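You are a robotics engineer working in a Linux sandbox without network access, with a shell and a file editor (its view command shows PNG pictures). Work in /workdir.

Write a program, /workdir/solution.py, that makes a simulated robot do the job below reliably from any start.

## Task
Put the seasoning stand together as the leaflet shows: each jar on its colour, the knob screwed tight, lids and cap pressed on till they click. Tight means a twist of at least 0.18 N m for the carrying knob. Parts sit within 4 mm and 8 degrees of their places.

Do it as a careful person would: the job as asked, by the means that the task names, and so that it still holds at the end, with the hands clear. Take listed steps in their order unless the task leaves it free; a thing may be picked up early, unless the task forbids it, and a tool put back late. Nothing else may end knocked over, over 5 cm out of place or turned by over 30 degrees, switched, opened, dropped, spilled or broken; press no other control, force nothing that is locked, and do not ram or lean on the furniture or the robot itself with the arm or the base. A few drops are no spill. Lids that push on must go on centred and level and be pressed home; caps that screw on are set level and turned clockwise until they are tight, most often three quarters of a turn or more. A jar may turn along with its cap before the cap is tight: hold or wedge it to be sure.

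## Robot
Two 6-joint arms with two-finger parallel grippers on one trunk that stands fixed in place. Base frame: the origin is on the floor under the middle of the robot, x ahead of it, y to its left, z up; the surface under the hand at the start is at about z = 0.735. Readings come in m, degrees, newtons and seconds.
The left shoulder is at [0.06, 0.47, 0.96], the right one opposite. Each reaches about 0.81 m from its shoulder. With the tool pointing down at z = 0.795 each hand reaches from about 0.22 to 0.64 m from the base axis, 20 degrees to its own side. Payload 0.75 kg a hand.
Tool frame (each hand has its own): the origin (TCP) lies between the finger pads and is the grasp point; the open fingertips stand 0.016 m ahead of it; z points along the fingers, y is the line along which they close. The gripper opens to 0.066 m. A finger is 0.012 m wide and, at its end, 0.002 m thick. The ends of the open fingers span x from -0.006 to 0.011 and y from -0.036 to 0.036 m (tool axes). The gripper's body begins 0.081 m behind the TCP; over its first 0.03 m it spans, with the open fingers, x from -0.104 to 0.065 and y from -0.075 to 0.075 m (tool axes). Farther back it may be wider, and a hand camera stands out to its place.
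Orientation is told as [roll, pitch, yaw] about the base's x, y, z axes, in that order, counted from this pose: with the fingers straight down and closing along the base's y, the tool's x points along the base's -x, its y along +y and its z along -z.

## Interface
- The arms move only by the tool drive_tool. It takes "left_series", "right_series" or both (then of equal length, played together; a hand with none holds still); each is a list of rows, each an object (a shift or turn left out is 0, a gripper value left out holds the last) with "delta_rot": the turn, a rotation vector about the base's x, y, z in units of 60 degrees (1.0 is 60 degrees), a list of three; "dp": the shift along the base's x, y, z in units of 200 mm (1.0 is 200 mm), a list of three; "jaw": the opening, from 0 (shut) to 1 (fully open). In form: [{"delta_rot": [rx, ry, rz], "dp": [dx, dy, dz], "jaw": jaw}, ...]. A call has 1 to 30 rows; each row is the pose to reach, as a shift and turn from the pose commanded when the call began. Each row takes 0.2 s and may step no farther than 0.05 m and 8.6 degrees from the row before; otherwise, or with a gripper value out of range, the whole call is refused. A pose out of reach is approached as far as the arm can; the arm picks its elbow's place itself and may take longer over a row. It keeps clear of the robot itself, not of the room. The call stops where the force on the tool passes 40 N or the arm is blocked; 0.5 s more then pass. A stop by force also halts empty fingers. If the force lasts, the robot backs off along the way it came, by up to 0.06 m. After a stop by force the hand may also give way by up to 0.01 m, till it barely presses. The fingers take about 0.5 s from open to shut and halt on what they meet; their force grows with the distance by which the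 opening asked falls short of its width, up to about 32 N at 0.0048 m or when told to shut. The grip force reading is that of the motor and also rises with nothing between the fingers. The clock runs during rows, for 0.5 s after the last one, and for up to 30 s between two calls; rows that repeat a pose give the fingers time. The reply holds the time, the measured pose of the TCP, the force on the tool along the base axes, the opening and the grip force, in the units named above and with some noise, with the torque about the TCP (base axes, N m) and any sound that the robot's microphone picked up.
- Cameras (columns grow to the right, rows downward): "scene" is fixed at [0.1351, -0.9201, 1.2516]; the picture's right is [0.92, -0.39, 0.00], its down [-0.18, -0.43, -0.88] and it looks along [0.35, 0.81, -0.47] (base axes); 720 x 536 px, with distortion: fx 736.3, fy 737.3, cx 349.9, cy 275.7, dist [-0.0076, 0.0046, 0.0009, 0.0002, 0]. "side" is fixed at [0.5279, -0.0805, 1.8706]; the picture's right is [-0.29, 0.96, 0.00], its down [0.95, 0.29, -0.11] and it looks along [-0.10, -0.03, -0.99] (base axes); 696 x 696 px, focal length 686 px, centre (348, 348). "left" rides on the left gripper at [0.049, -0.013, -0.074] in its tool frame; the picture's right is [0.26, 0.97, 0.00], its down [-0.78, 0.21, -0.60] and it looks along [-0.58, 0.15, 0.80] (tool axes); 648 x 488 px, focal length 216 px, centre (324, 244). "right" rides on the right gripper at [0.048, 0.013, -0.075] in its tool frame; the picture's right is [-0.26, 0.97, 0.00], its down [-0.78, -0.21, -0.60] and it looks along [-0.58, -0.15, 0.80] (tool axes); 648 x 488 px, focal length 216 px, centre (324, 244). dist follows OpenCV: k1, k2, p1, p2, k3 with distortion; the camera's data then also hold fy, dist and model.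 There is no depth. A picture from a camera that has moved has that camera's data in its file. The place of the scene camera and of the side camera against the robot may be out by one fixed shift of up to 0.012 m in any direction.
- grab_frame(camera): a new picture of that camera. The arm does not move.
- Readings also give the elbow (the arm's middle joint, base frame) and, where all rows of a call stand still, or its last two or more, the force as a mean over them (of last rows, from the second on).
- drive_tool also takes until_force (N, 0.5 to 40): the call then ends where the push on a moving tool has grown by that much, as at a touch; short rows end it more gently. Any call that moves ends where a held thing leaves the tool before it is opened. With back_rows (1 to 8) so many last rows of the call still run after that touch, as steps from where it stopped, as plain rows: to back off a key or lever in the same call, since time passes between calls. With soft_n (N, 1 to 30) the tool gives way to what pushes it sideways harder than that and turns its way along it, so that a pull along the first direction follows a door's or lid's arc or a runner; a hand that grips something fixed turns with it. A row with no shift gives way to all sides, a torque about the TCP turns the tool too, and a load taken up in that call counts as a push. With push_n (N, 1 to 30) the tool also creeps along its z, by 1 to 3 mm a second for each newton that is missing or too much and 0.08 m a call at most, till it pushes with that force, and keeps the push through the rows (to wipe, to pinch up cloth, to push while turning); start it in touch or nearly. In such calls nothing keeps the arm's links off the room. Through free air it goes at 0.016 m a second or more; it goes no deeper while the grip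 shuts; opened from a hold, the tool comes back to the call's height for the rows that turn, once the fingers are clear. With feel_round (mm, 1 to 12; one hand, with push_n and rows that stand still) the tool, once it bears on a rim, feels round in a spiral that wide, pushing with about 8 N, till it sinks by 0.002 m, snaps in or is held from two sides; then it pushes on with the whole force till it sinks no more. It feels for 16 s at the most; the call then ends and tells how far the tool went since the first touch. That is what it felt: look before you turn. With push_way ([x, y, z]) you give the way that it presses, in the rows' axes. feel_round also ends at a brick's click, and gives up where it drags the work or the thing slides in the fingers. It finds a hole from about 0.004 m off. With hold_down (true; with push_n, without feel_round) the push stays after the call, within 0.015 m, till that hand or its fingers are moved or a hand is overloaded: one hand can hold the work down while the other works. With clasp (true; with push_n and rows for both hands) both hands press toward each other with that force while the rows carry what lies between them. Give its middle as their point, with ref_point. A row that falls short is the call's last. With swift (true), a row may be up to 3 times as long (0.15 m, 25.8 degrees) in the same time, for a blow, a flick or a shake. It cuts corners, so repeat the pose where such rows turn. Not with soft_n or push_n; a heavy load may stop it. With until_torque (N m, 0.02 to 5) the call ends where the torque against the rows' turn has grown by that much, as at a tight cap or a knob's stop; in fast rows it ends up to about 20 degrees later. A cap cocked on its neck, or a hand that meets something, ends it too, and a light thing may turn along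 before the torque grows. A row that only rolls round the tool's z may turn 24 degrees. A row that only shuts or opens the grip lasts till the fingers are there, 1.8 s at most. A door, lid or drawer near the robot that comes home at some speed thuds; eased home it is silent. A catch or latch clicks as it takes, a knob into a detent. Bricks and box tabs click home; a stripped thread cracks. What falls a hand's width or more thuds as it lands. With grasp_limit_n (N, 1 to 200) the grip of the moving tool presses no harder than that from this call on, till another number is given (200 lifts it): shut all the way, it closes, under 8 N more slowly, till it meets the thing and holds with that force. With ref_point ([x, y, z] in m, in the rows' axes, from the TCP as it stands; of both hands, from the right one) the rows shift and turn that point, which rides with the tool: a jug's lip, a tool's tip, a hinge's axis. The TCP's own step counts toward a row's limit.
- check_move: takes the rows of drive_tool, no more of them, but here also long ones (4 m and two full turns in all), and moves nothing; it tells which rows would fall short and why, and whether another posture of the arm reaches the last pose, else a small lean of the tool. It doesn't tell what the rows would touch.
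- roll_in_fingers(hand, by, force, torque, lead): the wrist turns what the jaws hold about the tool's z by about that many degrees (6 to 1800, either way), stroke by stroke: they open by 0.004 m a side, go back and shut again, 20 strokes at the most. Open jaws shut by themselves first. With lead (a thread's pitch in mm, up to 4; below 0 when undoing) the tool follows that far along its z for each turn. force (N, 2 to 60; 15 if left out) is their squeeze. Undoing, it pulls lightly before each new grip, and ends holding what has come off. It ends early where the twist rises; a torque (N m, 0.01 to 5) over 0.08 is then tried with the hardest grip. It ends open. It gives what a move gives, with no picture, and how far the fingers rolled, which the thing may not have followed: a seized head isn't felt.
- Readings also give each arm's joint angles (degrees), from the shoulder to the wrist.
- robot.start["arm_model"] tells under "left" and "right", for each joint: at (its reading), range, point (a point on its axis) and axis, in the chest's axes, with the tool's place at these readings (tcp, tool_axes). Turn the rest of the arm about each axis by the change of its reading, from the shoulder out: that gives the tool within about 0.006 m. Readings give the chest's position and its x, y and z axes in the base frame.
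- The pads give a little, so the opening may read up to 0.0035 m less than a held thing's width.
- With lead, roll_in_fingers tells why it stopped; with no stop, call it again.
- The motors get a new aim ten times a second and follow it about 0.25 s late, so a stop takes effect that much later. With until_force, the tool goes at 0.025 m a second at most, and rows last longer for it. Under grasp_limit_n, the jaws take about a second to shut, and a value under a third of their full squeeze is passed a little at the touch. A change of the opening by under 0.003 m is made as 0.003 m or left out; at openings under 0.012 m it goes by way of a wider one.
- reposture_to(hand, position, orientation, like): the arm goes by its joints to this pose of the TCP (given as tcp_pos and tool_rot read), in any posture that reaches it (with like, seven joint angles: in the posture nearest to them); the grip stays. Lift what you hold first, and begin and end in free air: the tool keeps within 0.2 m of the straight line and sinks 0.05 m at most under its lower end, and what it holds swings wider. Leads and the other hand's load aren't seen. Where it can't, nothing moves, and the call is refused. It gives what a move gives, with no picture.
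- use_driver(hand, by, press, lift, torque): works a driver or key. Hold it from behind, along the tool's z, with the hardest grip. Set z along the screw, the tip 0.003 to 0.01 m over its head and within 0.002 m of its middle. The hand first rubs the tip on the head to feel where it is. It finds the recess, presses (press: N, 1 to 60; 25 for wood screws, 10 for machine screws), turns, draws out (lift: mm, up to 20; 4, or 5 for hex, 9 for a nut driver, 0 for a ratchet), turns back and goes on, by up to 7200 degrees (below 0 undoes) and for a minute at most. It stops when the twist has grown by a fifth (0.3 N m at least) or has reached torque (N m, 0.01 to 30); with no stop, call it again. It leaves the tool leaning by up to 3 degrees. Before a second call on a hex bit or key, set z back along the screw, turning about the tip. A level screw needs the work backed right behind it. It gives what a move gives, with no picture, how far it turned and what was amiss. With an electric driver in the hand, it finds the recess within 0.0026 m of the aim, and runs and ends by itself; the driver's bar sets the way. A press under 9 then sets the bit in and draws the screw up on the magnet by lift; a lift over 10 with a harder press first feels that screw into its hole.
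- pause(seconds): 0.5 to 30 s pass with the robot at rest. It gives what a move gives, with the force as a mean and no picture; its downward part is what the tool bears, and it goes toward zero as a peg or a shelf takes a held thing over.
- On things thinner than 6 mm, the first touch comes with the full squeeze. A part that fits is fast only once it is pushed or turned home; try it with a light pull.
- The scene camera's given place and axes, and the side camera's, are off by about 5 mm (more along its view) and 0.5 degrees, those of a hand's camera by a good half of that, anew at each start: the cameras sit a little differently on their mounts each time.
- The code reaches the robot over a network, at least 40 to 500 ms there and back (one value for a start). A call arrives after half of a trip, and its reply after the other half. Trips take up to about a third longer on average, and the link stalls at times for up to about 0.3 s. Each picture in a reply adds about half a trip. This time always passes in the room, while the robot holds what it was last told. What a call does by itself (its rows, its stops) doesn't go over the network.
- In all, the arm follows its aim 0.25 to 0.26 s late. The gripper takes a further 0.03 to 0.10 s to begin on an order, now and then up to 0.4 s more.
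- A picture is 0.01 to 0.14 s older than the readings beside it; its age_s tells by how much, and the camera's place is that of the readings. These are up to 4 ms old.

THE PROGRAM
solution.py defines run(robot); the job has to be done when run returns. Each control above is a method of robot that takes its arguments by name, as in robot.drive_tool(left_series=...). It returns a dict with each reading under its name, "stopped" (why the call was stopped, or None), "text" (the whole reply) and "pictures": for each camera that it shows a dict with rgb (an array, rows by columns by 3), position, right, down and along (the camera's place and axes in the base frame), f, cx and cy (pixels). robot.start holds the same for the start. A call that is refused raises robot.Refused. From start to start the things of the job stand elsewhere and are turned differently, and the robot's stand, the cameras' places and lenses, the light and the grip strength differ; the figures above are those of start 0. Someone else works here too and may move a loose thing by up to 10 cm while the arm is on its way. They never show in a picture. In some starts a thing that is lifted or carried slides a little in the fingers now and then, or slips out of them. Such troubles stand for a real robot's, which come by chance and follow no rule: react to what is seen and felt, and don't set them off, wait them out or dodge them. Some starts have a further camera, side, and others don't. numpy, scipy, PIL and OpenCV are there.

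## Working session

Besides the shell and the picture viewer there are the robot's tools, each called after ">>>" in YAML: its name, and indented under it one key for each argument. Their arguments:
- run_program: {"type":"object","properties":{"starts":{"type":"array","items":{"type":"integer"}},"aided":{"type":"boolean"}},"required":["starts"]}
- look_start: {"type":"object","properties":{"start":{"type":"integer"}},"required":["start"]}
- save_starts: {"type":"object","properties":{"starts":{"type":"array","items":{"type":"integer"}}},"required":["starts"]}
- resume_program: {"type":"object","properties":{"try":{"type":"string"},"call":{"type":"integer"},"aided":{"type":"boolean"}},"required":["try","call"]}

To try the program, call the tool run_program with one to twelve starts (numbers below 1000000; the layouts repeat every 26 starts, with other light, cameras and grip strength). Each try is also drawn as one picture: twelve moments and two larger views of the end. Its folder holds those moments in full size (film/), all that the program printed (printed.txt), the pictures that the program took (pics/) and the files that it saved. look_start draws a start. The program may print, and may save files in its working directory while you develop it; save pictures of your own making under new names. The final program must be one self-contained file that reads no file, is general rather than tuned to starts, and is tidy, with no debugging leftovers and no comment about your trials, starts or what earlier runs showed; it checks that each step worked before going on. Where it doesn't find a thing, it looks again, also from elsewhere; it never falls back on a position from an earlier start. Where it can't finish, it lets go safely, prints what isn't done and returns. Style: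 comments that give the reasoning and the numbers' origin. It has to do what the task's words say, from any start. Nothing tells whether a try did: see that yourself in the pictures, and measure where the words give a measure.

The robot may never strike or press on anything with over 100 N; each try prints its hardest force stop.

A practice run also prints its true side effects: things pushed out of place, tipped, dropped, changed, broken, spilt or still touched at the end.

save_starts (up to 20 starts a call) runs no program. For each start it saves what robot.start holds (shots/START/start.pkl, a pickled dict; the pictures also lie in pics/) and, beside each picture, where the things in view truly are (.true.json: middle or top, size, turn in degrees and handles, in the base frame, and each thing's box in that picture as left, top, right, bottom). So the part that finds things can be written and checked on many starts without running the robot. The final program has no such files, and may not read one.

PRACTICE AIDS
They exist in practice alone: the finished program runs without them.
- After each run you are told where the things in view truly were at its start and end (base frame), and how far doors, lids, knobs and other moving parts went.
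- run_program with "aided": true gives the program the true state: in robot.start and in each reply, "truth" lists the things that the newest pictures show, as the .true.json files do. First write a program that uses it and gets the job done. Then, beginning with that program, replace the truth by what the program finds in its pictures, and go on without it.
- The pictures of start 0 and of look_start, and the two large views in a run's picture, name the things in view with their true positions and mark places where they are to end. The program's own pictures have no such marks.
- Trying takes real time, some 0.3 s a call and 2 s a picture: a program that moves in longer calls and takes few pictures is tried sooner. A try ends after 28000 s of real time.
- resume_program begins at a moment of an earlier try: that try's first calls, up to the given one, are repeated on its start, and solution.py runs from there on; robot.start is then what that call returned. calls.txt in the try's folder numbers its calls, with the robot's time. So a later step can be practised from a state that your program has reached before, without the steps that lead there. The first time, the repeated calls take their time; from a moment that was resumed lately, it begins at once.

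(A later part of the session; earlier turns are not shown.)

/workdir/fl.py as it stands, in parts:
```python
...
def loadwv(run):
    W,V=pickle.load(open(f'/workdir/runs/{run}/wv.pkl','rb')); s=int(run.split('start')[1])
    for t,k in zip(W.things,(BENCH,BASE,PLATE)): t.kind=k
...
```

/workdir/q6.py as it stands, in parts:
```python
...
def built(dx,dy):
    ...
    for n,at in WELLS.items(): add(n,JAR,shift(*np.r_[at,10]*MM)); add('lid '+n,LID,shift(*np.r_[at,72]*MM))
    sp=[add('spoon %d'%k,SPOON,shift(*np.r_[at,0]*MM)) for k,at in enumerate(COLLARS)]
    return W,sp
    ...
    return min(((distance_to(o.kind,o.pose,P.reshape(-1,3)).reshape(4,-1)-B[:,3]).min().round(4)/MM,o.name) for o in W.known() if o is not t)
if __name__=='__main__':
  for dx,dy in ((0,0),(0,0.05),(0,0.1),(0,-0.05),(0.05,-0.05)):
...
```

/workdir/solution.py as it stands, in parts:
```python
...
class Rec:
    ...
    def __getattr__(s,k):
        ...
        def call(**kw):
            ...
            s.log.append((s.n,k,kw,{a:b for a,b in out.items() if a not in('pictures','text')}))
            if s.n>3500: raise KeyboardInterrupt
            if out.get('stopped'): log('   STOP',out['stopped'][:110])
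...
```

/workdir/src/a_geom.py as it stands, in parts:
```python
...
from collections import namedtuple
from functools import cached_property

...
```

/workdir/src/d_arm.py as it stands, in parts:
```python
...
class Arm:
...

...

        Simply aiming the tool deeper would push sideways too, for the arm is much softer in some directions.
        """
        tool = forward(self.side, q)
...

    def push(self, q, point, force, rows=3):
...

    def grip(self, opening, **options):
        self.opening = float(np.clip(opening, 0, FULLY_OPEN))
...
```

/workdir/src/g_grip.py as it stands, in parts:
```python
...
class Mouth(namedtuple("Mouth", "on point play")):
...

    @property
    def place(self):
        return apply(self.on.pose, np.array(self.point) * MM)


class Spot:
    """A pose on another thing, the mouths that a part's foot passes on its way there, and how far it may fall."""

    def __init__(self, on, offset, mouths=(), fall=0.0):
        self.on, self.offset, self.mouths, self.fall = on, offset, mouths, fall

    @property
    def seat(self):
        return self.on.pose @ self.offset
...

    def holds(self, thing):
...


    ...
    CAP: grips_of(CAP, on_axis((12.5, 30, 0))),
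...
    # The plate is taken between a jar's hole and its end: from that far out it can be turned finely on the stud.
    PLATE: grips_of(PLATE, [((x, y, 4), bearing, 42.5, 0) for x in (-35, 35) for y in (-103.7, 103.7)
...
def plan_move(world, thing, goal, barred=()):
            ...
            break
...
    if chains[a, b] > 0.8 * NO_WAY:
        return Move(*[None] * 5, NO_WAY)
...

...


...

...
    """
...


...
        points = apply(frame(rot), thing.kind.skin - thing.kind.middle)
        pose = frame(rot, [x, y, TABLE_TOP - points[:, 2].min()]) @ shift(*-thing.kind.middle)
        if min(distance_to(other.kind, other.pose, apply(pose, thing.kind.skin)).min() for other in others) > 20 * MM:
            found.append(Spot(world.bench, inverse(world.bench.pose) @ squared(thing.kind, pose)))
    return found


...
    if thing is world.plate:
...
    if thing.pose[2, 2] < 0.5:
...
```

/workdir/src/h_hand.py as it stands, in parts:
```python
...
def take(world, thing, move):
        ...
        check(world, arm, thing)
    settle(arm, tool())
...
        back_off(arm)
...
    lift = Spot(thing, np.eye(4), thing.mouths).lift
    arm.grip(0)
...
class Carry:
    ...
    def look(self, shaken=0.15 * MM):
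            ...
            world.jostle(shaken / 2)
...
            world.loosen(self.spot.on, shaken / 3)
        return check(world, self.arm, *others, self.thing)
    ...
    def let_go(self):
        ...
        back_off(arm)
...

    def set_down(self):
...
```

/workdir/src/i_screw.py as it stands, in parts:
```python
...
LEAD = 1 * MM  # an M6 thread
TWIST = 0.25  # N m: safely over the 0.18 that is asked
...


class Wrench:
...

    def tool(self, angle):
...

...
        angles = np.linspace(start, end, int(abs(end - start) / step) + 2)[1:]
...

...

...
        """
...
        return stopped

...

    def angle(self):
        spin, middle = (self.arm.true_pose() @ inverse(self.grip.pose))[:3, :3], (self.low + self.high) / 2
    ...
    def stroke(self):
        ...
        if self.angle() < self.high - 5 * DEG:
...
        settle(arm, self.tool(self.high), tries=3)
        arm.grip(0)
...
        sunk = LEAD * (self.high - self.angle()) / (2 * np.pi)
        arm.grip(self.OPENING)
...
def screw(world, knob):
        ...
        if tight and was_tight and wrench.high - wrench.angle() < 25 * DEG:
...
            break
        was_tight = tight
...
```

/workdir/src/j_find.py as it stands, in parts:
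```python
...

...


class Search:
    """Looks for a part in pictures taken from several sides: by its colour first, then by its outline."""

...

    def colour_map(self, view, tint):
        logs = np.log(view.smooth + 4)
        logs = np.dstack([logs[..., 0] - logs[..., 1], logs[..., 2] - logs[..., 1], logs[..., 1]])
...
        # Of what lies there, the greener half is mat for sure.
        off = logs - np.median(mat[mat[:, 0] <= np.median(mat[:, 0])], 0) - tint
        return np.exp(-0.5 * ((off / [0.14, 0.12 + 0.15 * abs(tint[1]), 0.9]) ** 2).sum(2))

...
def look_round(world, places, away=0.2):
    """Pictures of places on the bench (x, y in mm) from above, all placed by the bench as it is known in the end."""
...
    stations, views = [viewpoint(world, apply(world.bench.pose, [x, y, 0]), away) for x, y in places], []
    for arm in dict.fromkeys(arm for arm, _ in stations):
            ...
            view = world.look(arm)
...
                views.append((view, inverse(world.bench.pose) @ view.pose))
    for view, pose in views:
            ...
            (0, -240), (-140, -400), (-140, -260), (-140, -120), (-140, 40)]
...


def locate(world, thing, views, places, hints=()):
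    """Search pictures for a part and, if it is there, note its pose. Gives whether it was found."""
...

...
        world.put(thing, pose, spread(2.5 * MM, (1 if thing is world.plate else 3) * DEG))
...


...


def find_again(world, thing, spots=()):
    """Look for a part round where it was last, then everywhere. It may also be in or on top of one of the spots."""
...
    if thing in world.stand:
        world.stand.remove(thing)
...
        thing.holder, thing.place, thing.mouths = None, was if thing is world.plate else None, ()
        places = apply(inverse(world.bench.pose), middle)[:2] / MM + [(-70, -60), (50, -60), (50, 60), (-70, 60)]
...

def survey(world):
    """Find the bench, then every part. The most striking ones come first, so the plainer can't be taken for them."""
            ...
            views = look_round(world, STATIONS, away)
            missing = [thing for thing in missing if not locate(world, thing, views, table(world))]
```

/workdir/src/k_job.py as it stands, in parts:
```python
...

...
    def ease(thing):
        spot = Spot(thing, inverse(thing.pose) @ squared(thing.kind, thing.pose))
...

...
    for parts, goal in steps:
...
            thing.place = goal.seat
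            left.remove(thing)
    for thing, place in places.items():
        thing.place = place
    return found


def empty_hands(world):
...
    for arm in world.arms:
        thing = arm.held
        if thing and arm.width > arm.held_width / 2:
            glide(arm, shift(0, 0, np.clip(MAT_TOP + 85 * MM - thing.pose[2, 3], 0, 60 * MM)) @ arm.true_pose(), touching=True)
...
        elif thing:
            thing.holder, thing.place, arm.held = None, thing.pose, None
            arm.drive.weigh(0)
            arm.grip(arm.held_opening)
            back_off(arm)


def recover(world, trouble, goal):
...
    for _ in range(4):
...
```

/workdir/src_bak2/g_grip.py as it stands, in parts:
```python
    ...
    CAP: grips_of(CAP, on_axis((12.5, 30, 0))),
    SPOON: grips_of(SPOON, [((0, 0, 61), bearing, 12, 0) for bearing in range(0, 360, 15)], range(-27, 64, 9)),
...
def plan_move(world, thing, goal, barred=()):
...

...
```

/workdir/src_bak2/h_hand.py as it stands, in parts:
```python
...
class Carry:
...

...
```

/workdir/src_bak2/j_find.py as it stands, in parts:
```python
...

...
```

```bash
cd /workdir && rm -rf src_bak2 && cp -r src src_bak2 && cat > /tmp/e1.py <<'E'
import sys; sys.path.insert(0,'/workdir')
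from ed import *
# ---- arm: share the yield computation
between('src/d_arm.py','    def push(self, q, point, force, rows=3):','    def grip(self, opening','''    def yielding(self, q, point, force):
        """How far past a posture the joints have to aim to bring a force to bear at a point of the tool frame.

        Simply aiming the tool deeper would push sideways too, for the arm is much softer in some directions.
        """
        tool = forward(self.side, q)
        return GIVE * ((carry(tool[:3, 3], apply(tool, point)) @ jacobian(self.side, q))[:3].T @ force)

    def push(self, q, point, force, rows=3):
        past = self.yielding(q, point, force)
        aim = q + self.drive.lead(q, np.tanh(past / (0.2 * DEG))) + past
        return self.send(forward(self.side, np.linspace(backward(self.side, self.drive.pose), aim, rows + 1)[1:]))

''')
# ---- grips
sub('src/g_grip.py','''    def holds(self, thing):
        """Whether a part sits here, with a little to spare of the 4 mm and 8 degrees that are allowed."""
        seat = self.seat
        return (not thing.holder and angle_between(thing.pose[:3, 2], seat[:3, 2]) < 7 * DEG
                and np.linalg.norm(thing.pose[:3, 3] - seat[:3, 3]) < 3.8 * MM)
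''','''    @property
    def snaps(self):
        return self.on.kind in (JAR, POT)

    def distance(self, thing):
        return np.linalg.norm(thing.pose[:3, 3] - self.seat[:3, 3])

    def holds(self, thing):
        """Whether a part has clicked in here, or sits here with a little to spare of the 4 mm and 8 degrees allowed."""
        if self.snaps:
            return thing.fast
        return self.distance(thing) < 3.8 * MM and angle_between(thing.pose[:3, 2], self.seat[:3, 2]) < 7 * DEG
''',
'''    SPOON: grips_of(SPOON, [((0, 0, 61), bearing, 12, 0) for bearing in range(0, 360, 15)], range(-27, 64, 9)),
''','''    # A spoon is taken under its bowl, which passes edge-on between the fingers. If it has fallen, its bowl lies
    # flat; then it is taken farther from the bowl, and above its axis so that the fingertips clear the table.
    SPOON: grips_of(SPOON, [((0, 0, 63), bearing, 12, 0) for bearing in (75, 90, 105, 255, 270, 285)], range(-27, 55, 9))
    + [grip for bearing, way in ((0, 1), (180, -1))
       for grip in grips_of(SPOON, [((-4.5, 0, z), bearing, 12, 2) for z in (40, 55)], way * np.arange(38, 63, 6))],
''',
"        spots += free_holes(world, thing) if thing.kind is SPOON else parking_spots(world, thing)\n","        spots += stop_overs(world, thing)\n")
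between('src/g_grip.py','def collar(world, at):',None,'''def collar(world, at, spin=np.eye(4)):
    return Spot(world.bench, shift(*np.r_[at, 0] * MM) @ spin, (Mouth(world.bench, (*at, 15.5), 1.0),), 3 * MM)


def spoon_rests(world, thing):
    """A spoon can't stand by itself. On its way it stays in an empty collar, or in the pot's hole.

    There it leans on the rim, toward the robot: by 8.6 mm of play over 44.5 mm of height, 11 degrees.
    """
    leaning = frame(rot_y(-10.5 * DEG), np.r_[POT_HOLE, FLOOR + 1] * MM)
    spots = [Spot(world.base, leaning @ spin, (Mouth(world.plate, (*POT_HOLE, 5), 3),), 1 * MM) for spin in SPINS]
    spots += [collar(world, at, spin) for at in COLLARS for spin in SPINS]
    taken = np.array([other.pose[:2, 3] for other in world.known() if other is not thing])
    return [spot for spot in spots if np.linalg.norm(taken - spot.pose[:2, 3], axis=1).min() > 20 * MM]


def parking_spots(world, thing, rots):
    """Free places on the bare table between the robot and the mat, for a part turned in any of these ways."""
    found, others = [], [other for other in world.known() if other is not thing]
    for x, y, rot in itertools.product((0.29, 0.335), np.arange(-0.24, 0.25, 0.06), rots):
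        points = apply(frame(rot), thing.kind.skin - thing.kind.middle)
        pose = frame(rot, [x, y, TABLE_TOP - points[:, 2].min()]) @ shift(*-thing.kind.middle)
        if min(distance_to(other.kind, other.pose, apply(pose, thing.kind.skin)).min() for other in others) > 20 * MM:
            found.append(Spot(world.bench, inverse(world.bench.pose) @ squared(thing.kind, pose)))
    return found


def stop_overs(world, thing):
    """Where a part can be set down on its way. One that lies on its side can also be laid down again, turned."""
    if thing is world.plate:
        return [Spot(world.bench, shift(*np.array(RAILS) * MM))]
    spots = spoon_rests(world, thing) if thing.kind is SPOON else parking_spots(world, thing, [np.eye(3)])
    if thing.pose[2, 2] < 0.5:
        spots += parking_spots(world, thing, rot_z(np.arange(0, 360, 45) * DEG) @ rot_y(np.pi / 2))
    return spots
''')
# ---- hand
sub('src/h_hand.py','''    settle(arm, tool())
    lift =''','''    settle(arm, tool())
    if np.linalg.norm(miss_at(arm, tool(), GRIP_POINT)[:3]) > 4.5 * MM:
        back_off(arm)
        raise Missed(f"the {arm.side} hand doesn't get round the {thing.name}")
    lift =''',
"        if self.spot.on.kind in (JAR, POT):\n            world.loosen","        if self.spot.snaps:\n            world.loosen",
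"        if self.spot.on.kind in (JAR, POT):\n            for _","        if self.spot.snaps:\n            for _",
"        check(world, arm, *[world.base][:thing in world.stand], thing)\n","        check(world, arm, *[world.base][:thing in world.stand], *[thing][:not thing.fast])\n")
# ---- screw
between('src/i_screw.py','    def tool(self, angle):','    def angle(self):','''    def tool(self, angle):
        return frame(rot_z(angle), [*self.world.base.pose[:2, 3], self.knob.pose[2, 3]]) @ self.grip.pose

    def arc(self, start, end, step):
        angles = np.linspace(start, end, int(abs(end - start) / step) + 2)[1:]
        return self.arm.joints_for(np.array([self.tool(angle) for angle in angles]))

    def turn(self):
        """Turn clockwise till the stroke ends or the twist rises. Gives why the robot stopped, or None.

        The base lies loose. So the hand presses it onto the mat meanwhile, and leans toward where it lay at first.
        """
        arm = self.arm
        force = np.r_[np.clip((self.home - self.world.base.pose[:2, 3]) / (2 * MM), -6, 6), -PRESS]
        path = self.arc(self.high, self.low, (3 if self.gap() < 2 * MM else 6) * DEG)
        arm.push(arm.q, GRIP_POINT, force, rows=2)
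        stopped = arm.follow([q + arm.yielding(q, GRIP_POINT, force) for q in path], touching=True, until_torque=TWIST)
        if not stopped:
            arm.push(arm.q, GRIP_POINT, 0 * force, rows=2)
        return stopped

    def gap(self):
        """How far the knob has yet to go down to the plate."""
        return self.knob.pose[2, 3] - MAT_TOP - PLATE_TOP * MM

''')
sub('src/i_screw.py','''            self.sweep(self.angle(), self.high, 6 * DEG)
''','''            arm.follow(self.arc(self.angle(), self.high, 6 * DEG))
''','''        # The loose base turns along from 0.3 N m on. So the last turns are slow, and press it onto the mat.
        late = knob.pose[2, 3] - MAT_TOP < (PLATE_TOP + 2) * MM
        stopped = self.sweep(self.high, self.low, (3 if late else 6) * DEG, (7 if late else 1) * MM,
                             touching=True, until_torque=TWIST)
''','''        stopped = self.turn()
''',
"TWIST = 0.25  # N m: safely over the 0.18 that is asked\n","TWIST = 0.25  # N m: safely over the 0.18 that is asked\nPRESS = 12  # N: about three times the stand's weight, well within what the fingers hold\n",
"            knob.fast = True\n","            knob.fast = wrench.gap() < 2 * MM  # higher up, it would only be jammed\n")
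# ---- finder
sub('src/j_find.py','''    def colour_map(self, view, tint):
        logs = np.log(view.smooth + 4)
        logs = np.dstack([logs[..., 0] - logs[..., 1], logs[..., 2] - logs[..., 1], logs[..., 1]])
        mat = apply(self.world.bench.pose, grid(-0.08, 0.19, -0.41, 0.41, 10 * MM))
        mat = view.project(mat[ground(self.world, mat, None) < MAT_TOP + 5 * MM])
        mat = view.pick(logs, mat[view.shows(mat)])
''','''    def colour_map(self, view, tint):
        logs = np.log(view.smooth + 4)
        logs = np.dstack([logs[..., 0] - logs[..., 1], logs[..., 2] - logs[..., 1], logs[..., 1]])
        mat = view.pick(logs, mat_pixels(self.world, view))
''','''class Search:
''','''def mat_pixels(world, view):
    mat = apply(world.bench.pose, grid(-0.08, 0.19, -0.41, 0.41, 10 * MM))
    pixels = view.project(mat[ground(world, mat, None) < MAT_TOP + 5 * MM])
    return pixels[view.shows(pixels)]


class Search:
''',
"            if view.placed:\n","            if view.placed and len(mat_pixels(world, view)) > 30:\n",
"    places = np.clip(places, [-190, -450], [130, 300]) * MM\n","    places = np.clip(places, [-200, -480], [130, 360]) * MM\n")
between('src/j_find.py','SURE = 0.31','def survey(world):','''# What has been dropped may have rolled to the table's front edge or its ends.
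OUTSKIRTS = [(-140, 200), (-100, 360), (-200, 330), (-200, 170), (-200, 20), (-200, -140), (-200, -300), (-200, -460)]
# The score of a find: true ones reach 0.33 to 0.6, look-alikes 0.3 at the most. Near that line, a closer look decides.
FAINT, LIKELY, PLAIN = 0.18, 0.31, 0.36


def locate(world, thing, views, places, hints=()):
    """Search pictures for a part and, if it is there, note its pose. Gives whether it was found."""
    def search(views, places, hints):
        return Search(world, views, thing).best(places, hints) if views else (0, np.eye(4))

    score, pose = search(views, places, hints)
    lying, middle = pose[2, 2] < 0.5, apply(pose, thing.kind.middle)
    if score > FAINT and (score < PLAIN or lying and thing.kind is JAR):  # a jar's glass shows only from close by
        at, along = apply(inverse(world.bench.pose), middle)[:2] / MM, pose[:2, 2] if lying else np.array([0, 1])
        close = look_round(world, [at + reach * along - [15, 0] for reach in (-45, 0, 45)], 0.14)
        score, pose = search(close, grid(-0.03, 0.03, -0.03, 0.03, 4 * MM) + middle, [pose])
    if score > LIKELY:
        world.put(thing, pose, spread(2.5 * MM, (1 if thing is world.plate else 3) * DEG))
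    return score > LIKELY


def table(world, front=-0.23, left=0.44):
    """Places on the table, out to so far in front of and to the left of the bench's origin."""
    return apply(world.bench.pose, grid(front, 0.25, -0.58, left, 4 * MM))


def find_again(world, thing, spots=()):
    """Look for a part round where it was last, then everywhere. It may also be in or on top of one of the spots."""
    seats, found = [(spot.seat, spot.mouths) for spot in spots], False
    hints = [shift(0, 0, up) @ seat for seat, _ in seats for up in (0, 9.5 * MM)]
    if thing in world.stand:
        world.stand.remove(thing)
    if thing.place is not None:
        was, middle = thing.pose, thing.middle
        seats, hints = [(was, thing.mouths)] + seats, [was] + hints
        thing.holder, thing.place, thing.mouths = None, was if thing is world.plate else None, ()
        places = apply(inverse(world.bench.pose), middle)[:2] / MM + [(-70, -60), (50, -60), (50, 60), (-70, 60)]
        found = locate(world, thing, look_round(world, places), grid(-0.15, 0.15, -0.15, 0.15, 4 * MM) + middle, hints)
    if found or locate(world, thing, look_round(world, STATIONS + OUTSKIRTS), table(world, -0.31, 0.58), hints):
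        for seat, mouths in seats:
            if mouths and np.linalg.norm((thing.pose - seat)[:2, 3]) < 6 * MM:
                thing.mouths = mouths
        if any(mouth.on in world.stand for mouth in thing.mouths):
            world.stand.append(thing)


''')
sub('src/j_find.py','views, whole_table(world))]','views, table(world))]')
between('src/k_job.py','def fetch_early(world, steps):',None,'''def shut_in(world, steps):
    """Think the job through. Gives the parts behind the stand that would be much harder to take when their turn comes."""
    def ease(thing):
        spot = Spot(thing, inverse(thing.pose) @ squared(thing.kind, thing.pose))
        return min(best_hold(world, thing, arm, grip, spot)[0] for arm in world.arms for grip in GRIPS[thing.kind])

    local = {thing: apply(inverse(world.base.pose), thing.middle) for thing in world.known()[3:]}
    now = {thing: ease(thing) for thing, (x, y, _) in local.items() if x > 40 * MM and abs(y) < 220 * MM}
    places, left, found = {thing: thing.place for thing in world.things}, world.known(), []
    for parts, goal in steps:
        thing = min((part for part in parts if part in left), key=lambda part: now.get(part, 0), default=None)
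        if thing and goal.on.place is not None:
            if thing in now and ease(thing) > now[thing] + 1.5:
                found.append(thing)
            thing.place = goal.seat
            left.remove(thing)
    for thing, place in places.items():
        thing.place = place
    return found


def empty_hands(world):
    """Put down what a hand still holds, on the free place that it reaches best."""
    for arm in world.arms:
        thing = arm.held
        if thing and arm.width > arm.held_width / 2:
            glide(arm, shift(0, 0, np.clip(MAT_TOP + 85 * MM - thing.pose[2, 3], 0, 60 * MM)) @ arm.true_pose(), touching=True)
            min((Carry(world, thing, spot) for spot in stop_overs(world, thing)), key=lambda carry: carry.cost).set_down()
        elif thing:
            thing.holder, thing.place, arm.held = None, thing.pose, None
            arm.drive.weigh(0)
            arm.grip(arm.held_opening)
            back_off(arm)


def recover(world, trouble, goal):
    """Free the hands and find what has been lost, so that the step can be planned anew."""
    lost = set()
    for _ in range(4):
        print(f"Setback: {trouble}")
        lost |= set(trouble.lost)
        try:
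            empty_hands(world)
            for thing in sorted(lost, key=world.things.index):
                if thing is world.base:
                    world.jostle(10 * MM)
                    look_round(world, STATIONS[:2])
                else:
                    find_again(world, thing, [goal] if goal else [])
                lost.remove(thing)
            return
        except Missed as more:
            trouble = more
    raise trouble


def bring(world, parts, goal):
    """Get one of the parts to a spot, whatever goes wrong on the way. Gives the part, or None."""
    barred, searched = [], False
    for _ in range(12):
        move, known = None, [part for part in parts if part.place is not None]
        there = [part for part in known if goal.distance(part) < 25 * MM]
        if there and goal.holds(there[0]):
            return there[0]
        moves = {part: plan_move(world, part, goal, barred) for part in there or known}
        thing = min(moves, key=lambda part: moves[part].cost, default=None)
        try:
            if not thing or moves[thing].cost >= NO_WAY:
                if searched:
                    return None
                searched = True
                raise Missed(f"no {parts[0].name} is known within reach", *parts)
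            move = moves[thing]
            take(world, thing, move)
            Carry(world, thing, move.to).set_down()
            if move.to is goal and not goal.mouths:
                return thing
        except Missed as trouble:
            barred += [(move.arm, id(move.grip))] if move else []
            recover(world, trouble, goal)
    return None


def tighten(world, knob):
    for _ in range(4):
        try:
            screw(world, knob)
        except Missed as trouble:
            recover(world, trouble, None)
        if knob.fast or knob.place is None:
            break
    return knob.fast


def assemble(world, steps, done):
    """Work through the steps, noting each part that is in place, till all are done or one can't be."""
    for thing in shut_in(world, steps) if not done else ():
        # Either hand reaches 130 mm to the side of the robot's middle; the middle itself stays free for handing over.
        spots = parking_spots(world, thing, [np.eye(3)])
        bring(world, [thing], min(spots, key=lambda spot: abs(abs(spot.pose[1, 3]) - 0.13) + 0.2 * spot.distance(thing)))
    for parts, goal in steps[len(done):]:
        thing = bring(world, [part for part in parts if part not in done], goal)
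        if not thing or thing.kind is KNOB and not tighten(world, thing):
            return
        done.append(thing)


def main(robot):
    world = World(robot)
    survey(world)
    assemble(world, leaflet(world), [])
    for arm in world.arms:
        rest(world, arm)
''')
sub('zlog.py',"wrap_fn(G,'fetch_early',None,lambda r,W,s:log('EARLY',r[0] and r[0].name,r[1] and r[1].pose[:3,3]/MM))","wrap_fn(G,'shut_in',None,lambda r,W,s:log('EARLY',*[t.name for t in r]))",
"wrap_fn(G,'recover',lambda W,tr,g:log('RECOVER',tr,[t.name for t in tr.lost]))","""def _rec(W,tr,g):
    log('RECOVER',tr,[t.name for t in tr.lost]); STAT.append(1)
    if len(STAT)>5: raise KeyboardInterrupt
wrap_fn(G,'recover',_rec)""")
sub('zdev.py','if s.n>3500','if s.n>1700')
E
python /tmp/e1.py && cat > t7.py <<'E'
from fl import *
import time
def build(r):
    W,V,T=loadwv(r); cnt={}
    for t in W.things: t.fast=False; t.alarms=0
    for a in W.arms: a.errors*=0
    for k,at in enumerate(COLLARS):
        s=W.add('spoon %d'%k,SPOON); sp=collar(W,at); W.put(s,sp.seat,spread(MM,DEG)); s.mouths=sp.mouths
    for n,c,tilt,yaw in T:
        if n in('spoon','plate'): continue
        cnt[n]=cnt.get(n,0)+1; th=W.add(n+' %d'%cnt[n],KINDS[n])
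        if tilt>5: p=Search(W,V,th).best(grid(-0.02,0.02,-0.02,0.02,4*MM)+c)[1]
        else: p=shift(c[0],c[1],ground(W,c[None],th)[0])
        W.put(th,p,spread(MM,DEG))
    th=W.add('cap',CAP); W.put(th,Search(W,V,th).best(table(W))[1],spread(MM,DEG))
    return W
def fake(W,parts,goal):
    for _ in range(4):
        moves={t:plan_move(W,t,goal) for t in parts}; t=min(moves,key=lambda t:moves[t].cost); m=moves[t]
        if m.arm is None: print('   NONE',t.name,(t.pose[:3,3]/MM).round()); t.place=goal.seat; return t
        if m.cost>4.5 or m.to is not goal: print('  ',desc(t,m).replace('. ',' ').replace('  ',' ').replace('  ',' '))
        t.place=m.to.seat; t.mouths=m.to.mouths
        if m.to is goal: return t
if __name__=='__main__':
  for r in sys.argv[1:]:
    W=build(r); steps=leaflet(W); t0=time.time(); print(r,int(r.split('start')[1])%26)
    for t in shut_in(W,steps):
        sp=min(parking_spots(W,t,[np.eye(3)]),key=lambda spot: abs(abs(spot.pose[1, 3]) - 0.13) + 0.2 * spot.distance(t))
        print('  early',t.name,(t.pose[:2,3]/MM).round(),(sp.pose[:2,3]/MM).round(),'%.0fs'%(time.time()-t0)); fake(W,[t],sp)
    done=[]
    for parts,goal in steps: done.append(fake(W,[p for p in parts if p not in done],goal))
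    print('  %.0fs'%(time.time()-t0),flush=True)
E
export OMP_NUM_THREADS=1 OPENBLAS_NUM_THREADS=1; (python t7.py 015_start62 > /tmp/o1.txt 2>&1 & python t7.py 016_start0 > /tmp/o2.txt 2>&1; wait); cat /tmp/o1.txt /tmp/o2.txt
```

```text
015_start62 10
   knob 1(z0.1): right at[ 0 0 50.] pitch 90 q[ 31 52 64 1 58 -13.] op 24 cost 8.4 to [ 290 -225 752.] z0.0
   peanut 1(z1.0): right at[ 0 0 58.] pitch 0 q[ 35 35 87 0 58 -10.] op 66 cost 4.5 to [335 -60 735.] z1.0
   lid 4(z1.0): right at[ 0 0 20.] pitch 7 q[ 6 52 62 -1 59 7.] op 30 cost 5.5 to [335 0 735.] z1.0
   lid 3(z1.0): right at[ 0 0 20.] pitch 28 q[35 65 40 -3 47 7.] op 23 cost 5.3 to [444 -65 818.] z1.0
   spoon 0(z1.0): left at[ 0 0 63.] pitch 9 q[-34 32 92 -10 52 62.] op 28 cost 5.3 to [433 -9 757.] z1.0
   spoon 1(z1.0): left at[ 0 0 63.] pitch 9 q[-27 28 100 -11 49 70.] op 28 cost 5.1 to [433 -9 757.] z1.0
   NONE cap [647.  41. 745.]
  42s
016_start0 0
  early lid 1 [ 606. -134.] [ 335. -120.] 16s
  early cap [633. -72.] [335. 120.] 17s
   cap(z1.0): right at[ 0 0 13.] pitch 35 q[36 65 44 -6 36 10.] op 46 cost 6.2 to [335 120 735.] z1.0
   spacer 1(z-0.0): right at[ 0 0 19.] pitch 66 q[ 43 25 130 -73 15 -74.] op 38 cost 9.4 to [486 -58 766.] z1.0
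   peanut 1(z1.0): right at[ 0 0 58.] pitch 0 q[18 39 80 -0 61 3.] op 66 cost 4.9 to [290 -60 735.] z1.0
   spoon 0(z1.0): left at[ 0 0 63.] pitch 18 q[-35 36 87 -20 49 67.] op 28 cost 5.5 to [440 -58 757.] z1.0
   spoon 3(z1.0): left at[ 0 0 63.] pitch 18 q[-14 22 111 -25 40 79.] op 28 cost 5.5 to [440 -58 757.] z1.0
   pot 1(z1.0): left at[ 0 0 66.] pitch 42 q[-33 60 47 -30 38 45.] op 38 cost 5.8 to [440 -58 758.] z1.0
   cap(z1.0): right at[ 0 0 13.] pitch 21 q[66 64 45 -3 50 7.] op 46 cost 4.5 to [440 -58 818.] z1.0
  34s
```

```bash
cd /workdir && export OMP_NUM_THREADS=1 OPENBLAS_NUM_THREADS=1; cat > q9.py <<'E'
from t7 import *
W=build('015_start62')
for t in W.known(): print(t.name,(t.middle/MM).round(),end='; ')
t=next(t for t in W.things if t.name=='cap')
def limit(W,t,tool,w):
    st=np.stack([stand_off(tool,s) for s in (0,.25,.5,1)]); B=hand_balls(w+9*MM); P=apply(st,B[:,:3])
    return min(((distance_to(o.kind,o.pose,P.reshape(-1,3)).reshape(4,-1)-B[:,3]).min().round(4)/MM,o.name) for o in W.known() if o is not t)
spot=Spot(t,inverse(t.pose)@squared(t.kind,t.pose))
print()
for arm in W.arms:
    R=sorted([(best_hold(W,t,arm,g,spot),k) for k,g in enumerate(GRIPS[CAP])],key=lambda r:r[0][0])[:3]
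    for (c,p,o),k in R: print(arm.side,round(c,1),round(np.arcsin(-GRIPS[CAP][k].pose[2,0])/DEG),limit(W,t,spot.pose@p,0.03),(arm.joints_for(spot.pose@p)/DEG).round())
E
python q9.py
```

```text
bench [ 632.  182. 1090.]; base [479.  -9. 779.]; plate [593. 276. 763.]; spoon 0 [443. 185. 797.]; spoon 1 [443. 245. 797.]; spoon 2 [443. 305. 797.]; spoon 3 [443. 365. 797.]; spacer 1 [ 375. -177.  750.]; knob 1 [ 536. -181.  760.]; chilli 1 [ 344. -297.  770.]; lid 1 [ 623. -265.  757.]; lid 2 [ 623. -175.  757.]; lid 3 [623. -85. 757.]; lid 4 [ 626. -409.  757.]; peanut 1 [ 447. -199.  780.]; pickle 1 [ 531. -376.  780.]; sugar 1 [ 471. -457.  774.]; pot 1 [613. 105. 779.]; cap [647.  41. 755.]; 
left 182.6 54 (np.float64(-9.799999999999999), 'pot 1') [-38.  66.  52.  40.  11. -44.]
left 184.2 50 (np.float64(-8.6), 'pot 1') [-38.  67.  48.  22.  17. -26.]
left 185.2 46 (np.float64(-7.4), 'pot 1') [-38.  69.  42.  15.  25. -18.]
right 193.8 7 (np.float64(4.7), 'bench') [42. 78. 11. -6. 88. 73.]
right 194.1 -7 (np.float64(5.6), 'bench') [  43.   78.   11.   -6.   88. -107.]
right 196.8 14 (np.float64(5.0), 'bench') [ 44.  79.  11. -13.  86.  75.]
```

```bash
cd /workdir && export OMP_NUM_THREADS=1 OPENBLAS_NUM_THREADS=1; cat > /tmp/e2.py <<'E'
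import sys; sys.path.insert(0,'/workdir')
from ed import *
between('src/k_job.py','def shut_in(world, steps):','def empty_hands(world):','''@contextmanager
def supposing(places):
    """For thinking ahead: the parts are at these places for a while (None: out of the way)."""
    real = {thing: thing.place for thing in places}
    try:
        for thing, place in places.items():
            thing.place = place
        yield
    finally:
        for thing, place in real.items():
            thing.place = place


def loose_parts(world):
    return [thing for thing in world.known()[3:] if thing not in world.stand and thing.kind is not SPOON]


def shut_in(world, steps):
    """The parts behind the stand that it would make much harder to take by the time that their turn comes."""
    def ease(thing):
        with supposing({thing: behind[thing]}):
            spot = Spot(thing, inverse(thing.pose) @ squared(thing.kind, thing.pose))
            return min(best_hold(world, thing, arm, grip, spot)[0] for arm in world.arms for grip in GRIPS[thing.kind])

    local = {thing: apply(inverse(world.base.pose), thing.middle) for thing in loose_parts(world)}
    behind, later = {thing: thing.place for thing, (x, y, _) in local.items() if x > 40 * MM and abs(y) < 220 * MM}, {}
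    with supposing(dict.fromkeys(world.things[2:])):
        now = {thing: ease(thing) for thing in behind}
        for parts, goal in steps:
            later.update({thing: ease(thing) for thing in parts if thing in behind and thing not in later})
            next(part for part in parts if part.place is None).place = goal.seat
    return [thing for thing in behind if later[thing] > now[thing] + 1.5]


def in_the_way(world, thing, goal, cost):
    """A loose neighbour of a part or its goal without which the move would be far easier, or None."""
    def distance(other):
        return min(np.linalg.norm(other.middle - thing.middle), goal.distance(other))

    for other in sorted((other for other in loose_parts(world) if other is not thing), key=distance)[:5]:
        with supposing({other: None}):
            if plan_move(world, thing, goal).cost < min(cost, NO_WAY) - 8:
                return other
    return None


def front_spot(world, thing):
    """A free place to keep a part, toward the hand that reaches the stand better. The middle stays free for handing over."""
    aim = np.copysign(0.16, world.base.pose[1, 3])
    return min(parking_spots(world, thing, [np.eye(3)]), key=lambda spot: abs(spot.pose[1, 3] - aim) + 0.2 * spot.distance(thing))


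''')
between('src/k_job.py','def bring(world, parts, goal):','def tighten(','''def bring(world, parts, goal, shifts=2):
    """Get one of the parts to a spot, whatever goes wrong on the way. Gives the part, or None.

    Up to so many neighbours may be shifted to make room.
    """
    barred, searched = [], False
    for _ in range(12):
        move, known = None, [part for part in parts if part.place is not None]
        there = [part for part in known if goal.distance(part) < 25 * MM]
        if there and goal.holds(there[0]):
            return there[0]
        moves = {part: plan_move(world, part, goal, barred) for part in there or known}
        thing = min(moves, key=lambda part: moves[part].cost, default=None)
        other = thing and shifts and moves[thing].cost > 14 and in_the_way(world, thing, goal, moves[thing].cost)
        try:
            if other:
                shifts -= 1
                bring(world, [other], front_spot(world, other), shifts)
            elif thing and moves[thing].cost < NO_WAY:
                move = moves[thing]
                take(world, thing, move)
                Carry(world, thing, move.to).set_down()
                if move.to is goal and not goal.mouths:
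                    return thing
            elif not searched:
                searched = True
                raise Missed(f"no {parts[0].name} is known within reach", *parts)
            else:
                break
        except Missed as trouble:
            barred += [(move.arm, id(move.grip))] if move else []
            recover(world, trouble, goal)
    return None


''')
between('src/k_job.py','    for thing in shut_in(world, steps) if not done else ():','    for parts, goal in steps[len(done):]:','''    for thing in shut_in(world, steps) if not done else ():
        if thing.place is not None and thing.middle[0] > world.base.pose[0, 3]:
            bring(world, [thing], front_spot(world, thing))
''')
sub('src/a_geom.py','from functools import','from contextlib import contextmanager\nfrom functools import')
between('t7.py','def fake(',None,'''def fake(W,parts,goal,shifts=2):
    for _ in range(6):
        moves={t:plan_move(W,t,goal) for t in parts}; t=min(moves,key=lambda t:moves[t].cost); m=moves[t]
        o=shifts and m.cost>14 and in_the_way(W,t,goal,m.cost)
        if o: shifts-=1; print('   SHIFT',o.name,'for',t.name,round(m.cost)); fake(W,[o],front_spot(W,o),shifts); continue
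        if m.arm is None: print('   NONE',t.name,(t.pose[:3,3]/MM).round()); t.place=goal.seat; return t
        if m.cost>(5.5 if m.to is goal else 8): print('  ',desc(t,m).replace('. ',' ').replace('  ',' ').replace('  ',' '))
        N[0]+=1; t.place=m.to.seat; t.mouths=m.to.mouths
        if m.to is goal:
            if goal.mouths: W.stand.append(t)
            return t
N=[0]
if __name__=='__main__':
  for r in sys.argv[1:]:
    W=build(r); steps=leaflet(W); t0=time.time(); N[0]=0; S=shut_in(W,steps); print(r,int(r.split('start')[1])%26,'early',[t.name for t in S])
    for t in S:
        if t.middle[0]>W.base.pose[0,3]: fake(W,[t],front_spot(W,t))
    done=[]
    for parts,goal in steps: done.append(fake(W,[p for p in parts if p not in done],goal))
    print('  %d moves %.0fs'%(N[0],time.time()-t0),flush=True)
''')
E
python /tmp/e2.py; (python t7.py 015_start62 015_start54 015_start56 015_start58 015_start59 015_start65 015_start66  > /tmp/o1.txt 2>&1 & python t7.py 015_start67 015_start68 015_start69 015_start70 015_start75 016_start1 016_start3 > /tmp/o2.txt 2>&1; wait); cat /tmp/o1.txt /tmp/o2.txt
```

```text
015_start62 10 early ['cap']
   SHIFT pot 1 for cap 100
   cap(z1.0): left at[ 0 0 12.] pitch 46 q[-38 69 42 15 25 -18.] op 46 cost 11.3 to [ 290 -180 735.] z1.0
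   knob 1(z0.1): right at[ 0 0 50.] pitch 90 q[ 31 52 64 1 58 -13.] op 24 cost 9.1 to [ 335 -165 752.] z0.0
  24 moves 37s
015_start54 2 early ['lid 1']
   sugar 1(z-0.0): right at[ 0 0 58.] pitch -66 q[ 49 18 142 -61 33 108.] op 66 cost 6.7 to [444 -16 758.] z1.0
   cap(z1.0): left at[ 0 0 13.] pitch 28 q[-22 66 40 -27 73 91.] op 46 cost 5.6 to [433 40 818.] z1.0
  22 moves 27s
015_start56 4 early ['pot 1', 'cap']
   cap(z1.0): left at[ 0 0 12.] pitch 46 q[-37 67 45 -16 24 19.] op 46 cost 8.3 to [ 335 -120 735.] z1.0
   SHIFT pot 1 for spacer 1 100
   SHIFT pot 1 for spacer 1 100
   NONE spacer 1 [ 378. -240.  746.]
  24 moves 39s
015_start58 6 early ['cap']
   cap(z1.0): right at[ 0 0 13.] pitch 35 q[ 37 63 50 9 31 -14.] op 46 cost 6.2 to [ 335 -120 735.] z1.0
   knob 1(z0.1): right at[ 0 0 50.] pitch 70 q[ 28 59 50 -4 84 -16.] op 24 cost 7.0 to [475 -58 805.] z1.0
   peanut 1(z-0.0): right at[ 0 0 42.] pitch -70 q[ 55 22 127 -41 29 102.] op 66 cost 9.0 to [290 155 760.] z0.0
   pot 1(z1.0): left at[ 0 0 66.] pitch 54 q[-36 66 41 -22 20 27.] op 38 cost 7.5 to [429 -59 758.] z1.0
  22 moves 35s
015_start59 7 early ['lid 2']
  21 moves 21s
015_start65 13 early ['pot 1', 'cap']
   pot 1(z1.0): right at[ 0 0 55.] pitch 50 q[ 36 65 43 -13 22 16.] op 41 cost 5.7 to [ 335 -180 735.] z1.0
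   cap(z1.0): right at[ 0 0 13.] pitch 28 q[31 65 43 -3 43 2.] op 46 cost 6.3 to [ 335 -120 735.] z1.0
   plate(z1.0): left at[-35 104 4.] pitch 25 q[-22 46 79 18 33 -36.] op 58 cost 11.7 to [ 534 -110 794.] z1.0
   knob 1(z0.1): right at[ 0 0 79.] pitch -60 q[ 21 37 98 -12 22 20.] op 42 cost 5.6 to [ 534 -110 805.] z1.0
   lid 1(z1.0): right at[ 0 0 19.] pitch 42 q[ -0 49 75 -30 38 79.] op 30 cost 5.7 to [568 -54 818.] z1.0
   spoon 0(z1.0): right at[ 0 0 63.] pitch 36 q[ 47 67 32 21 51 -37.] op 28 cost 5.6 to [ 569 -218 758.] z1.0
  21 moves 28s
015_start66 14 early ['lid 2']
   knob 1(z0.1): right at[ 0 0 50.] pitch -70 q[ 35 42 86 -13 32 73.] op 24 cost 7.2 to [477 -7 805.] z1.0
   chilli 1(z-0.0): right at[ 0 0 58.] pitch -62 q[ 66 29 119 -47 48 107.] op 66 cost 6.9 to [441 48 758.] z1.0
   cap(z1.0): left at[ 0 0 13.] pitch -46 q[-21 62 57 -55 55 -81.] op 39 cost 6.9 to [431 -8 818.] z1.0
  21 moves 29s
015_start67 15 early ['cap']
   cap(z1.0): left at[ 0 0 12.] pitch 42 q[-46 62 56 49 42 -77.] op 46 cost 7.3 to [ 335 -180 735.] z1.0
   knob 1(z0.1): right at[ 0 0 50.] pitch 90 q[ 31 54 59 3 65 -49.] op 31 cost 8.9 to [ 335 -105 752.] z0.0
   chilli 1(z0.0): right at[ 0 0 58.] pitch -62 q[ 58 22 134 -61 35 105.] op 66 cost 6.7 to [448 54 758.] z1.0
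   sugar 1(z0.0): right at[ 0 0 58.] pitch -70 q[ 40 16 142 -54 29 90.] op 66 cost 6.8 to [449 -58 758.] z1.0
   lid 3(z1.0): right at[ 0 0 20.] pitch 35 q[ 30 67 40 24 45 -43.] op 23 cost 6.2 to [449 -58 818.] z1.0
  23 moves 41s
015_start68 16 early ['lid 1', 'cap']
   cap(z1.0): right at[ 0 0 12.] pitch 46 q[ 40 66 47 13 21 -15.] op 46 cost 7.9 to [ 290 -120 735.] z1.0
   knob 1(z0.1): right at[ 0 0 50.] pitch -70 q[ 23 41 86 11 42 -40.] op 31 cost 5.7 to [477 -56 805.] z1.0
  22 moves 26s
015_start69 17 early ['cap']
   cap(z1.0): right at[ 0 0 13.] pitch 28 q[ 36 65 43 6 44 -12.] op 46 cost 6.1 to [ 335 -180 735.] z1.0
   knob 1(z0.1): right at[ 0 0 50.] pitch 70 q[ 31 63 43 -12 82 -55.] op 31 cost 7.0 to [483 -53 805.] z1.0
   pot 1(z1.0): left at[ 0 0 66.] pitch 46 q[-31 65 40 -43 47 66.] op 38 cost 6.6 to [437 -53 758.] z1.0
  22 moves 32s
015_start70 18 early ['cap']
   cap(z1.0): right at[ 0 0 13.] pitch 28 q[36 63 47 -4 42 8.] op 46 cost 5.8 to [ 335 -180 735.] z1.0
   knob 1(z0.1): right at[ 0 0 50.] pitch -70 q[ 16 47 73 11 66 -127.] op 31 cost 6.2 to [ 486 -111 805.] z1.0
   pot 1(z1.0): right at[ 0 0 66.] pitch 42 q[ 37 60 47 11 32 -15.] op 38 cost 5.8 to [ 440 -110 758.] z1.0
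  20 moves 24s
015_start75 23 early ['cap']
   cap(z1.0): left at[ 0 0 12.] pitch 42 q[-47 65 48 38 35 -57.] op 46 cost 7.6 to [ 335 -180 735.] z1.0
   pot 1(z1.0): left at[ 0 0 66.] pitch 54 q[-36 67 39 -21 21 25.] op 38 cost 7.8 to [435 -54 758.] z1.0
  22 moves 32s
016_start1 1 early ['cap']
   cap(z1.0): right at[ 0 0 13.] pitch 35 q[ 37 63 49 8 34 -14.] op 46 cost 6.6 to [ 290 -180 735.] z1.0
   pot 1(z1.0): left at[ 0 0 66.] pitch 46 q[-36 62 45 10 27 -13.] op 38 cost 5.9 to [433 -58 758.] z1.0
  22 moves 28s
016_start3 3 early ['cap']
   cap(z1.0): left at[ 0 0 13.] pitch 35 q[-33 62 52 -26 36 44.] op 39 cost 6.9 to [ 290 -180 735.] z1.0
   knob 1(z0.1): right at[ 0 0 50.] pitch 80 q[25 56 55 1 73 11.] op 31 cost 7.6 to [478 -61 805.] z1.0
  22 moves 30s
```

```bash
cd /workdir && export OMP_NUM_THREADS=1 OPENBLAS_NUM_THREADS=1; cat > /tmp/e3.py <<'E'
import sys; sys.path.insert(0,'/workdir')
from ed import *
between('src/k_job.py','def front_spot(world, thing):','def empty_hands(world):','''def front_spot(world, thing):
    """A free place to keep a part, toward the hand that reaches the stand better.

    It should leave room round the other parts: 80 mm, and 170 mm for those that lie, as a hand comes at them aslant.
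    """
    def cost(spot):
        near = sum(max((0.17 if other.pose[2, 2] < 0.5 else 0.08) - np.linalg.norm((other.middle - spot.pose[:3, 3])[:2]), 0)
                   for other in loose_parts(world) if other is not thing)
        return abs(spot.pose[1, 3] - np.copysign(0.16, world.base.pose[1, 3])) + near * thing.kind.height / (10 * MM)

    return min(parking_spots(world, thing, [np.eye(3)]), key=cost)


''')
E
python /tmp/e3.py; (python t7.py 015_start56 016_start0  > /tmp/o1.txt 2>&1 & python t7.py 015_start62 015_start65 > /tmp/o2.txt 2>&1; wait); cat /tmp/o1.txt /tmp/o2.txt; ./mk.sh zlog.py
```

```text
015_start56 4 early ['pot 1', 'cap']
   cap(z1.0): left at[ 0 0 13.] pitch -46 q[-41 67 46 19 23 154.] op 46 cost 11.1 to [290 0 735.] z1.0
   spacer 1(z-0.0): right at[ 0 0 19.] pitch 62 q[ 51 27 129 -73 25 -55.] op 38 cost 9.3 to [477 -64 766.] z1.0
  24 moves 37s
016_start0 0 early ['lid 1', 'cap']
   cap(z1.0): right at[ 0 0 13.] pitch 35 q[36 65 44 -6 36 10.] op 46 cost 6.7 to [335 -60 735.] z1.0
   spacer 1(z-0.0): right at[ 0 0 19.] pitch 66 q[ 43 25 130 -73 15 -74.] op 38 cost 9.4 to [486 -58 766.] z1.0
   pot 1(z1.0): left at[ 0 0 66.] pitch 42 q[-33 60 47 -30 38 45.] op 38 cost 5.8 to [440 -58 758.] z1.0
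  22 moves 26s
015_start62 10 early ['cap']
   SHIFT pot 1 for cap 100
   cap(z1.0): left at[ 0 0 12.] pitch 46 q[-38 69 42 15 25 -18.] op 46 cost 11.3 to [ 290 -180 735.] z1.0
   knob 1(z0.1): right at[ 0 0 50.] pitch 90 q[ 31 52 64 1 58 -13.] op 24 cost 9.1 to [ 335 -165 752.] z0.0
  24 moves 35s
015_start65 13 early ['pot 1', 'cap']
   pot 1(z1.0): right at[ 0 0 55.] pitch -50 q[ 32 65 44 26 23 148.] op 41 cost 5.7 to [ 290 -180 735.] z1.0
   cap(z1.0): right at[ 0 0 13.] pitch 28 q[31 65 43 -3 43 2.] op 46 cost 6.2 to [ 335 -120 735.] z1.0
   plate(z1.0): left at[-35 104 4.] pitch 25 q[-22 46 79 18 33 -36.] op 58 cost 11.7 to [ 534 -110 794.] z1.0
   knob 1(z0.1): right at[ 0 0 79.] pitch -60 q[ 21 37 98 -12 22 20.] op 42 cost 5.6 to [ 534 -110 805.] z1.0
   lid 1(z1.0): right at[ 0 0 19.] pitch 42 q[ -0 49 75 -30 38 79.] op 30 cost 5.7 to [568 -54 818.] z1.0
   spoon 0(z1.0): right at[ 0 0 63.] pitch 36 q[ 47 67 32 21 51 -37.] op 28 cost 5.6 to [ 569 -218 758.] z1.0
  21 moves 27s
2214 solution.py
```

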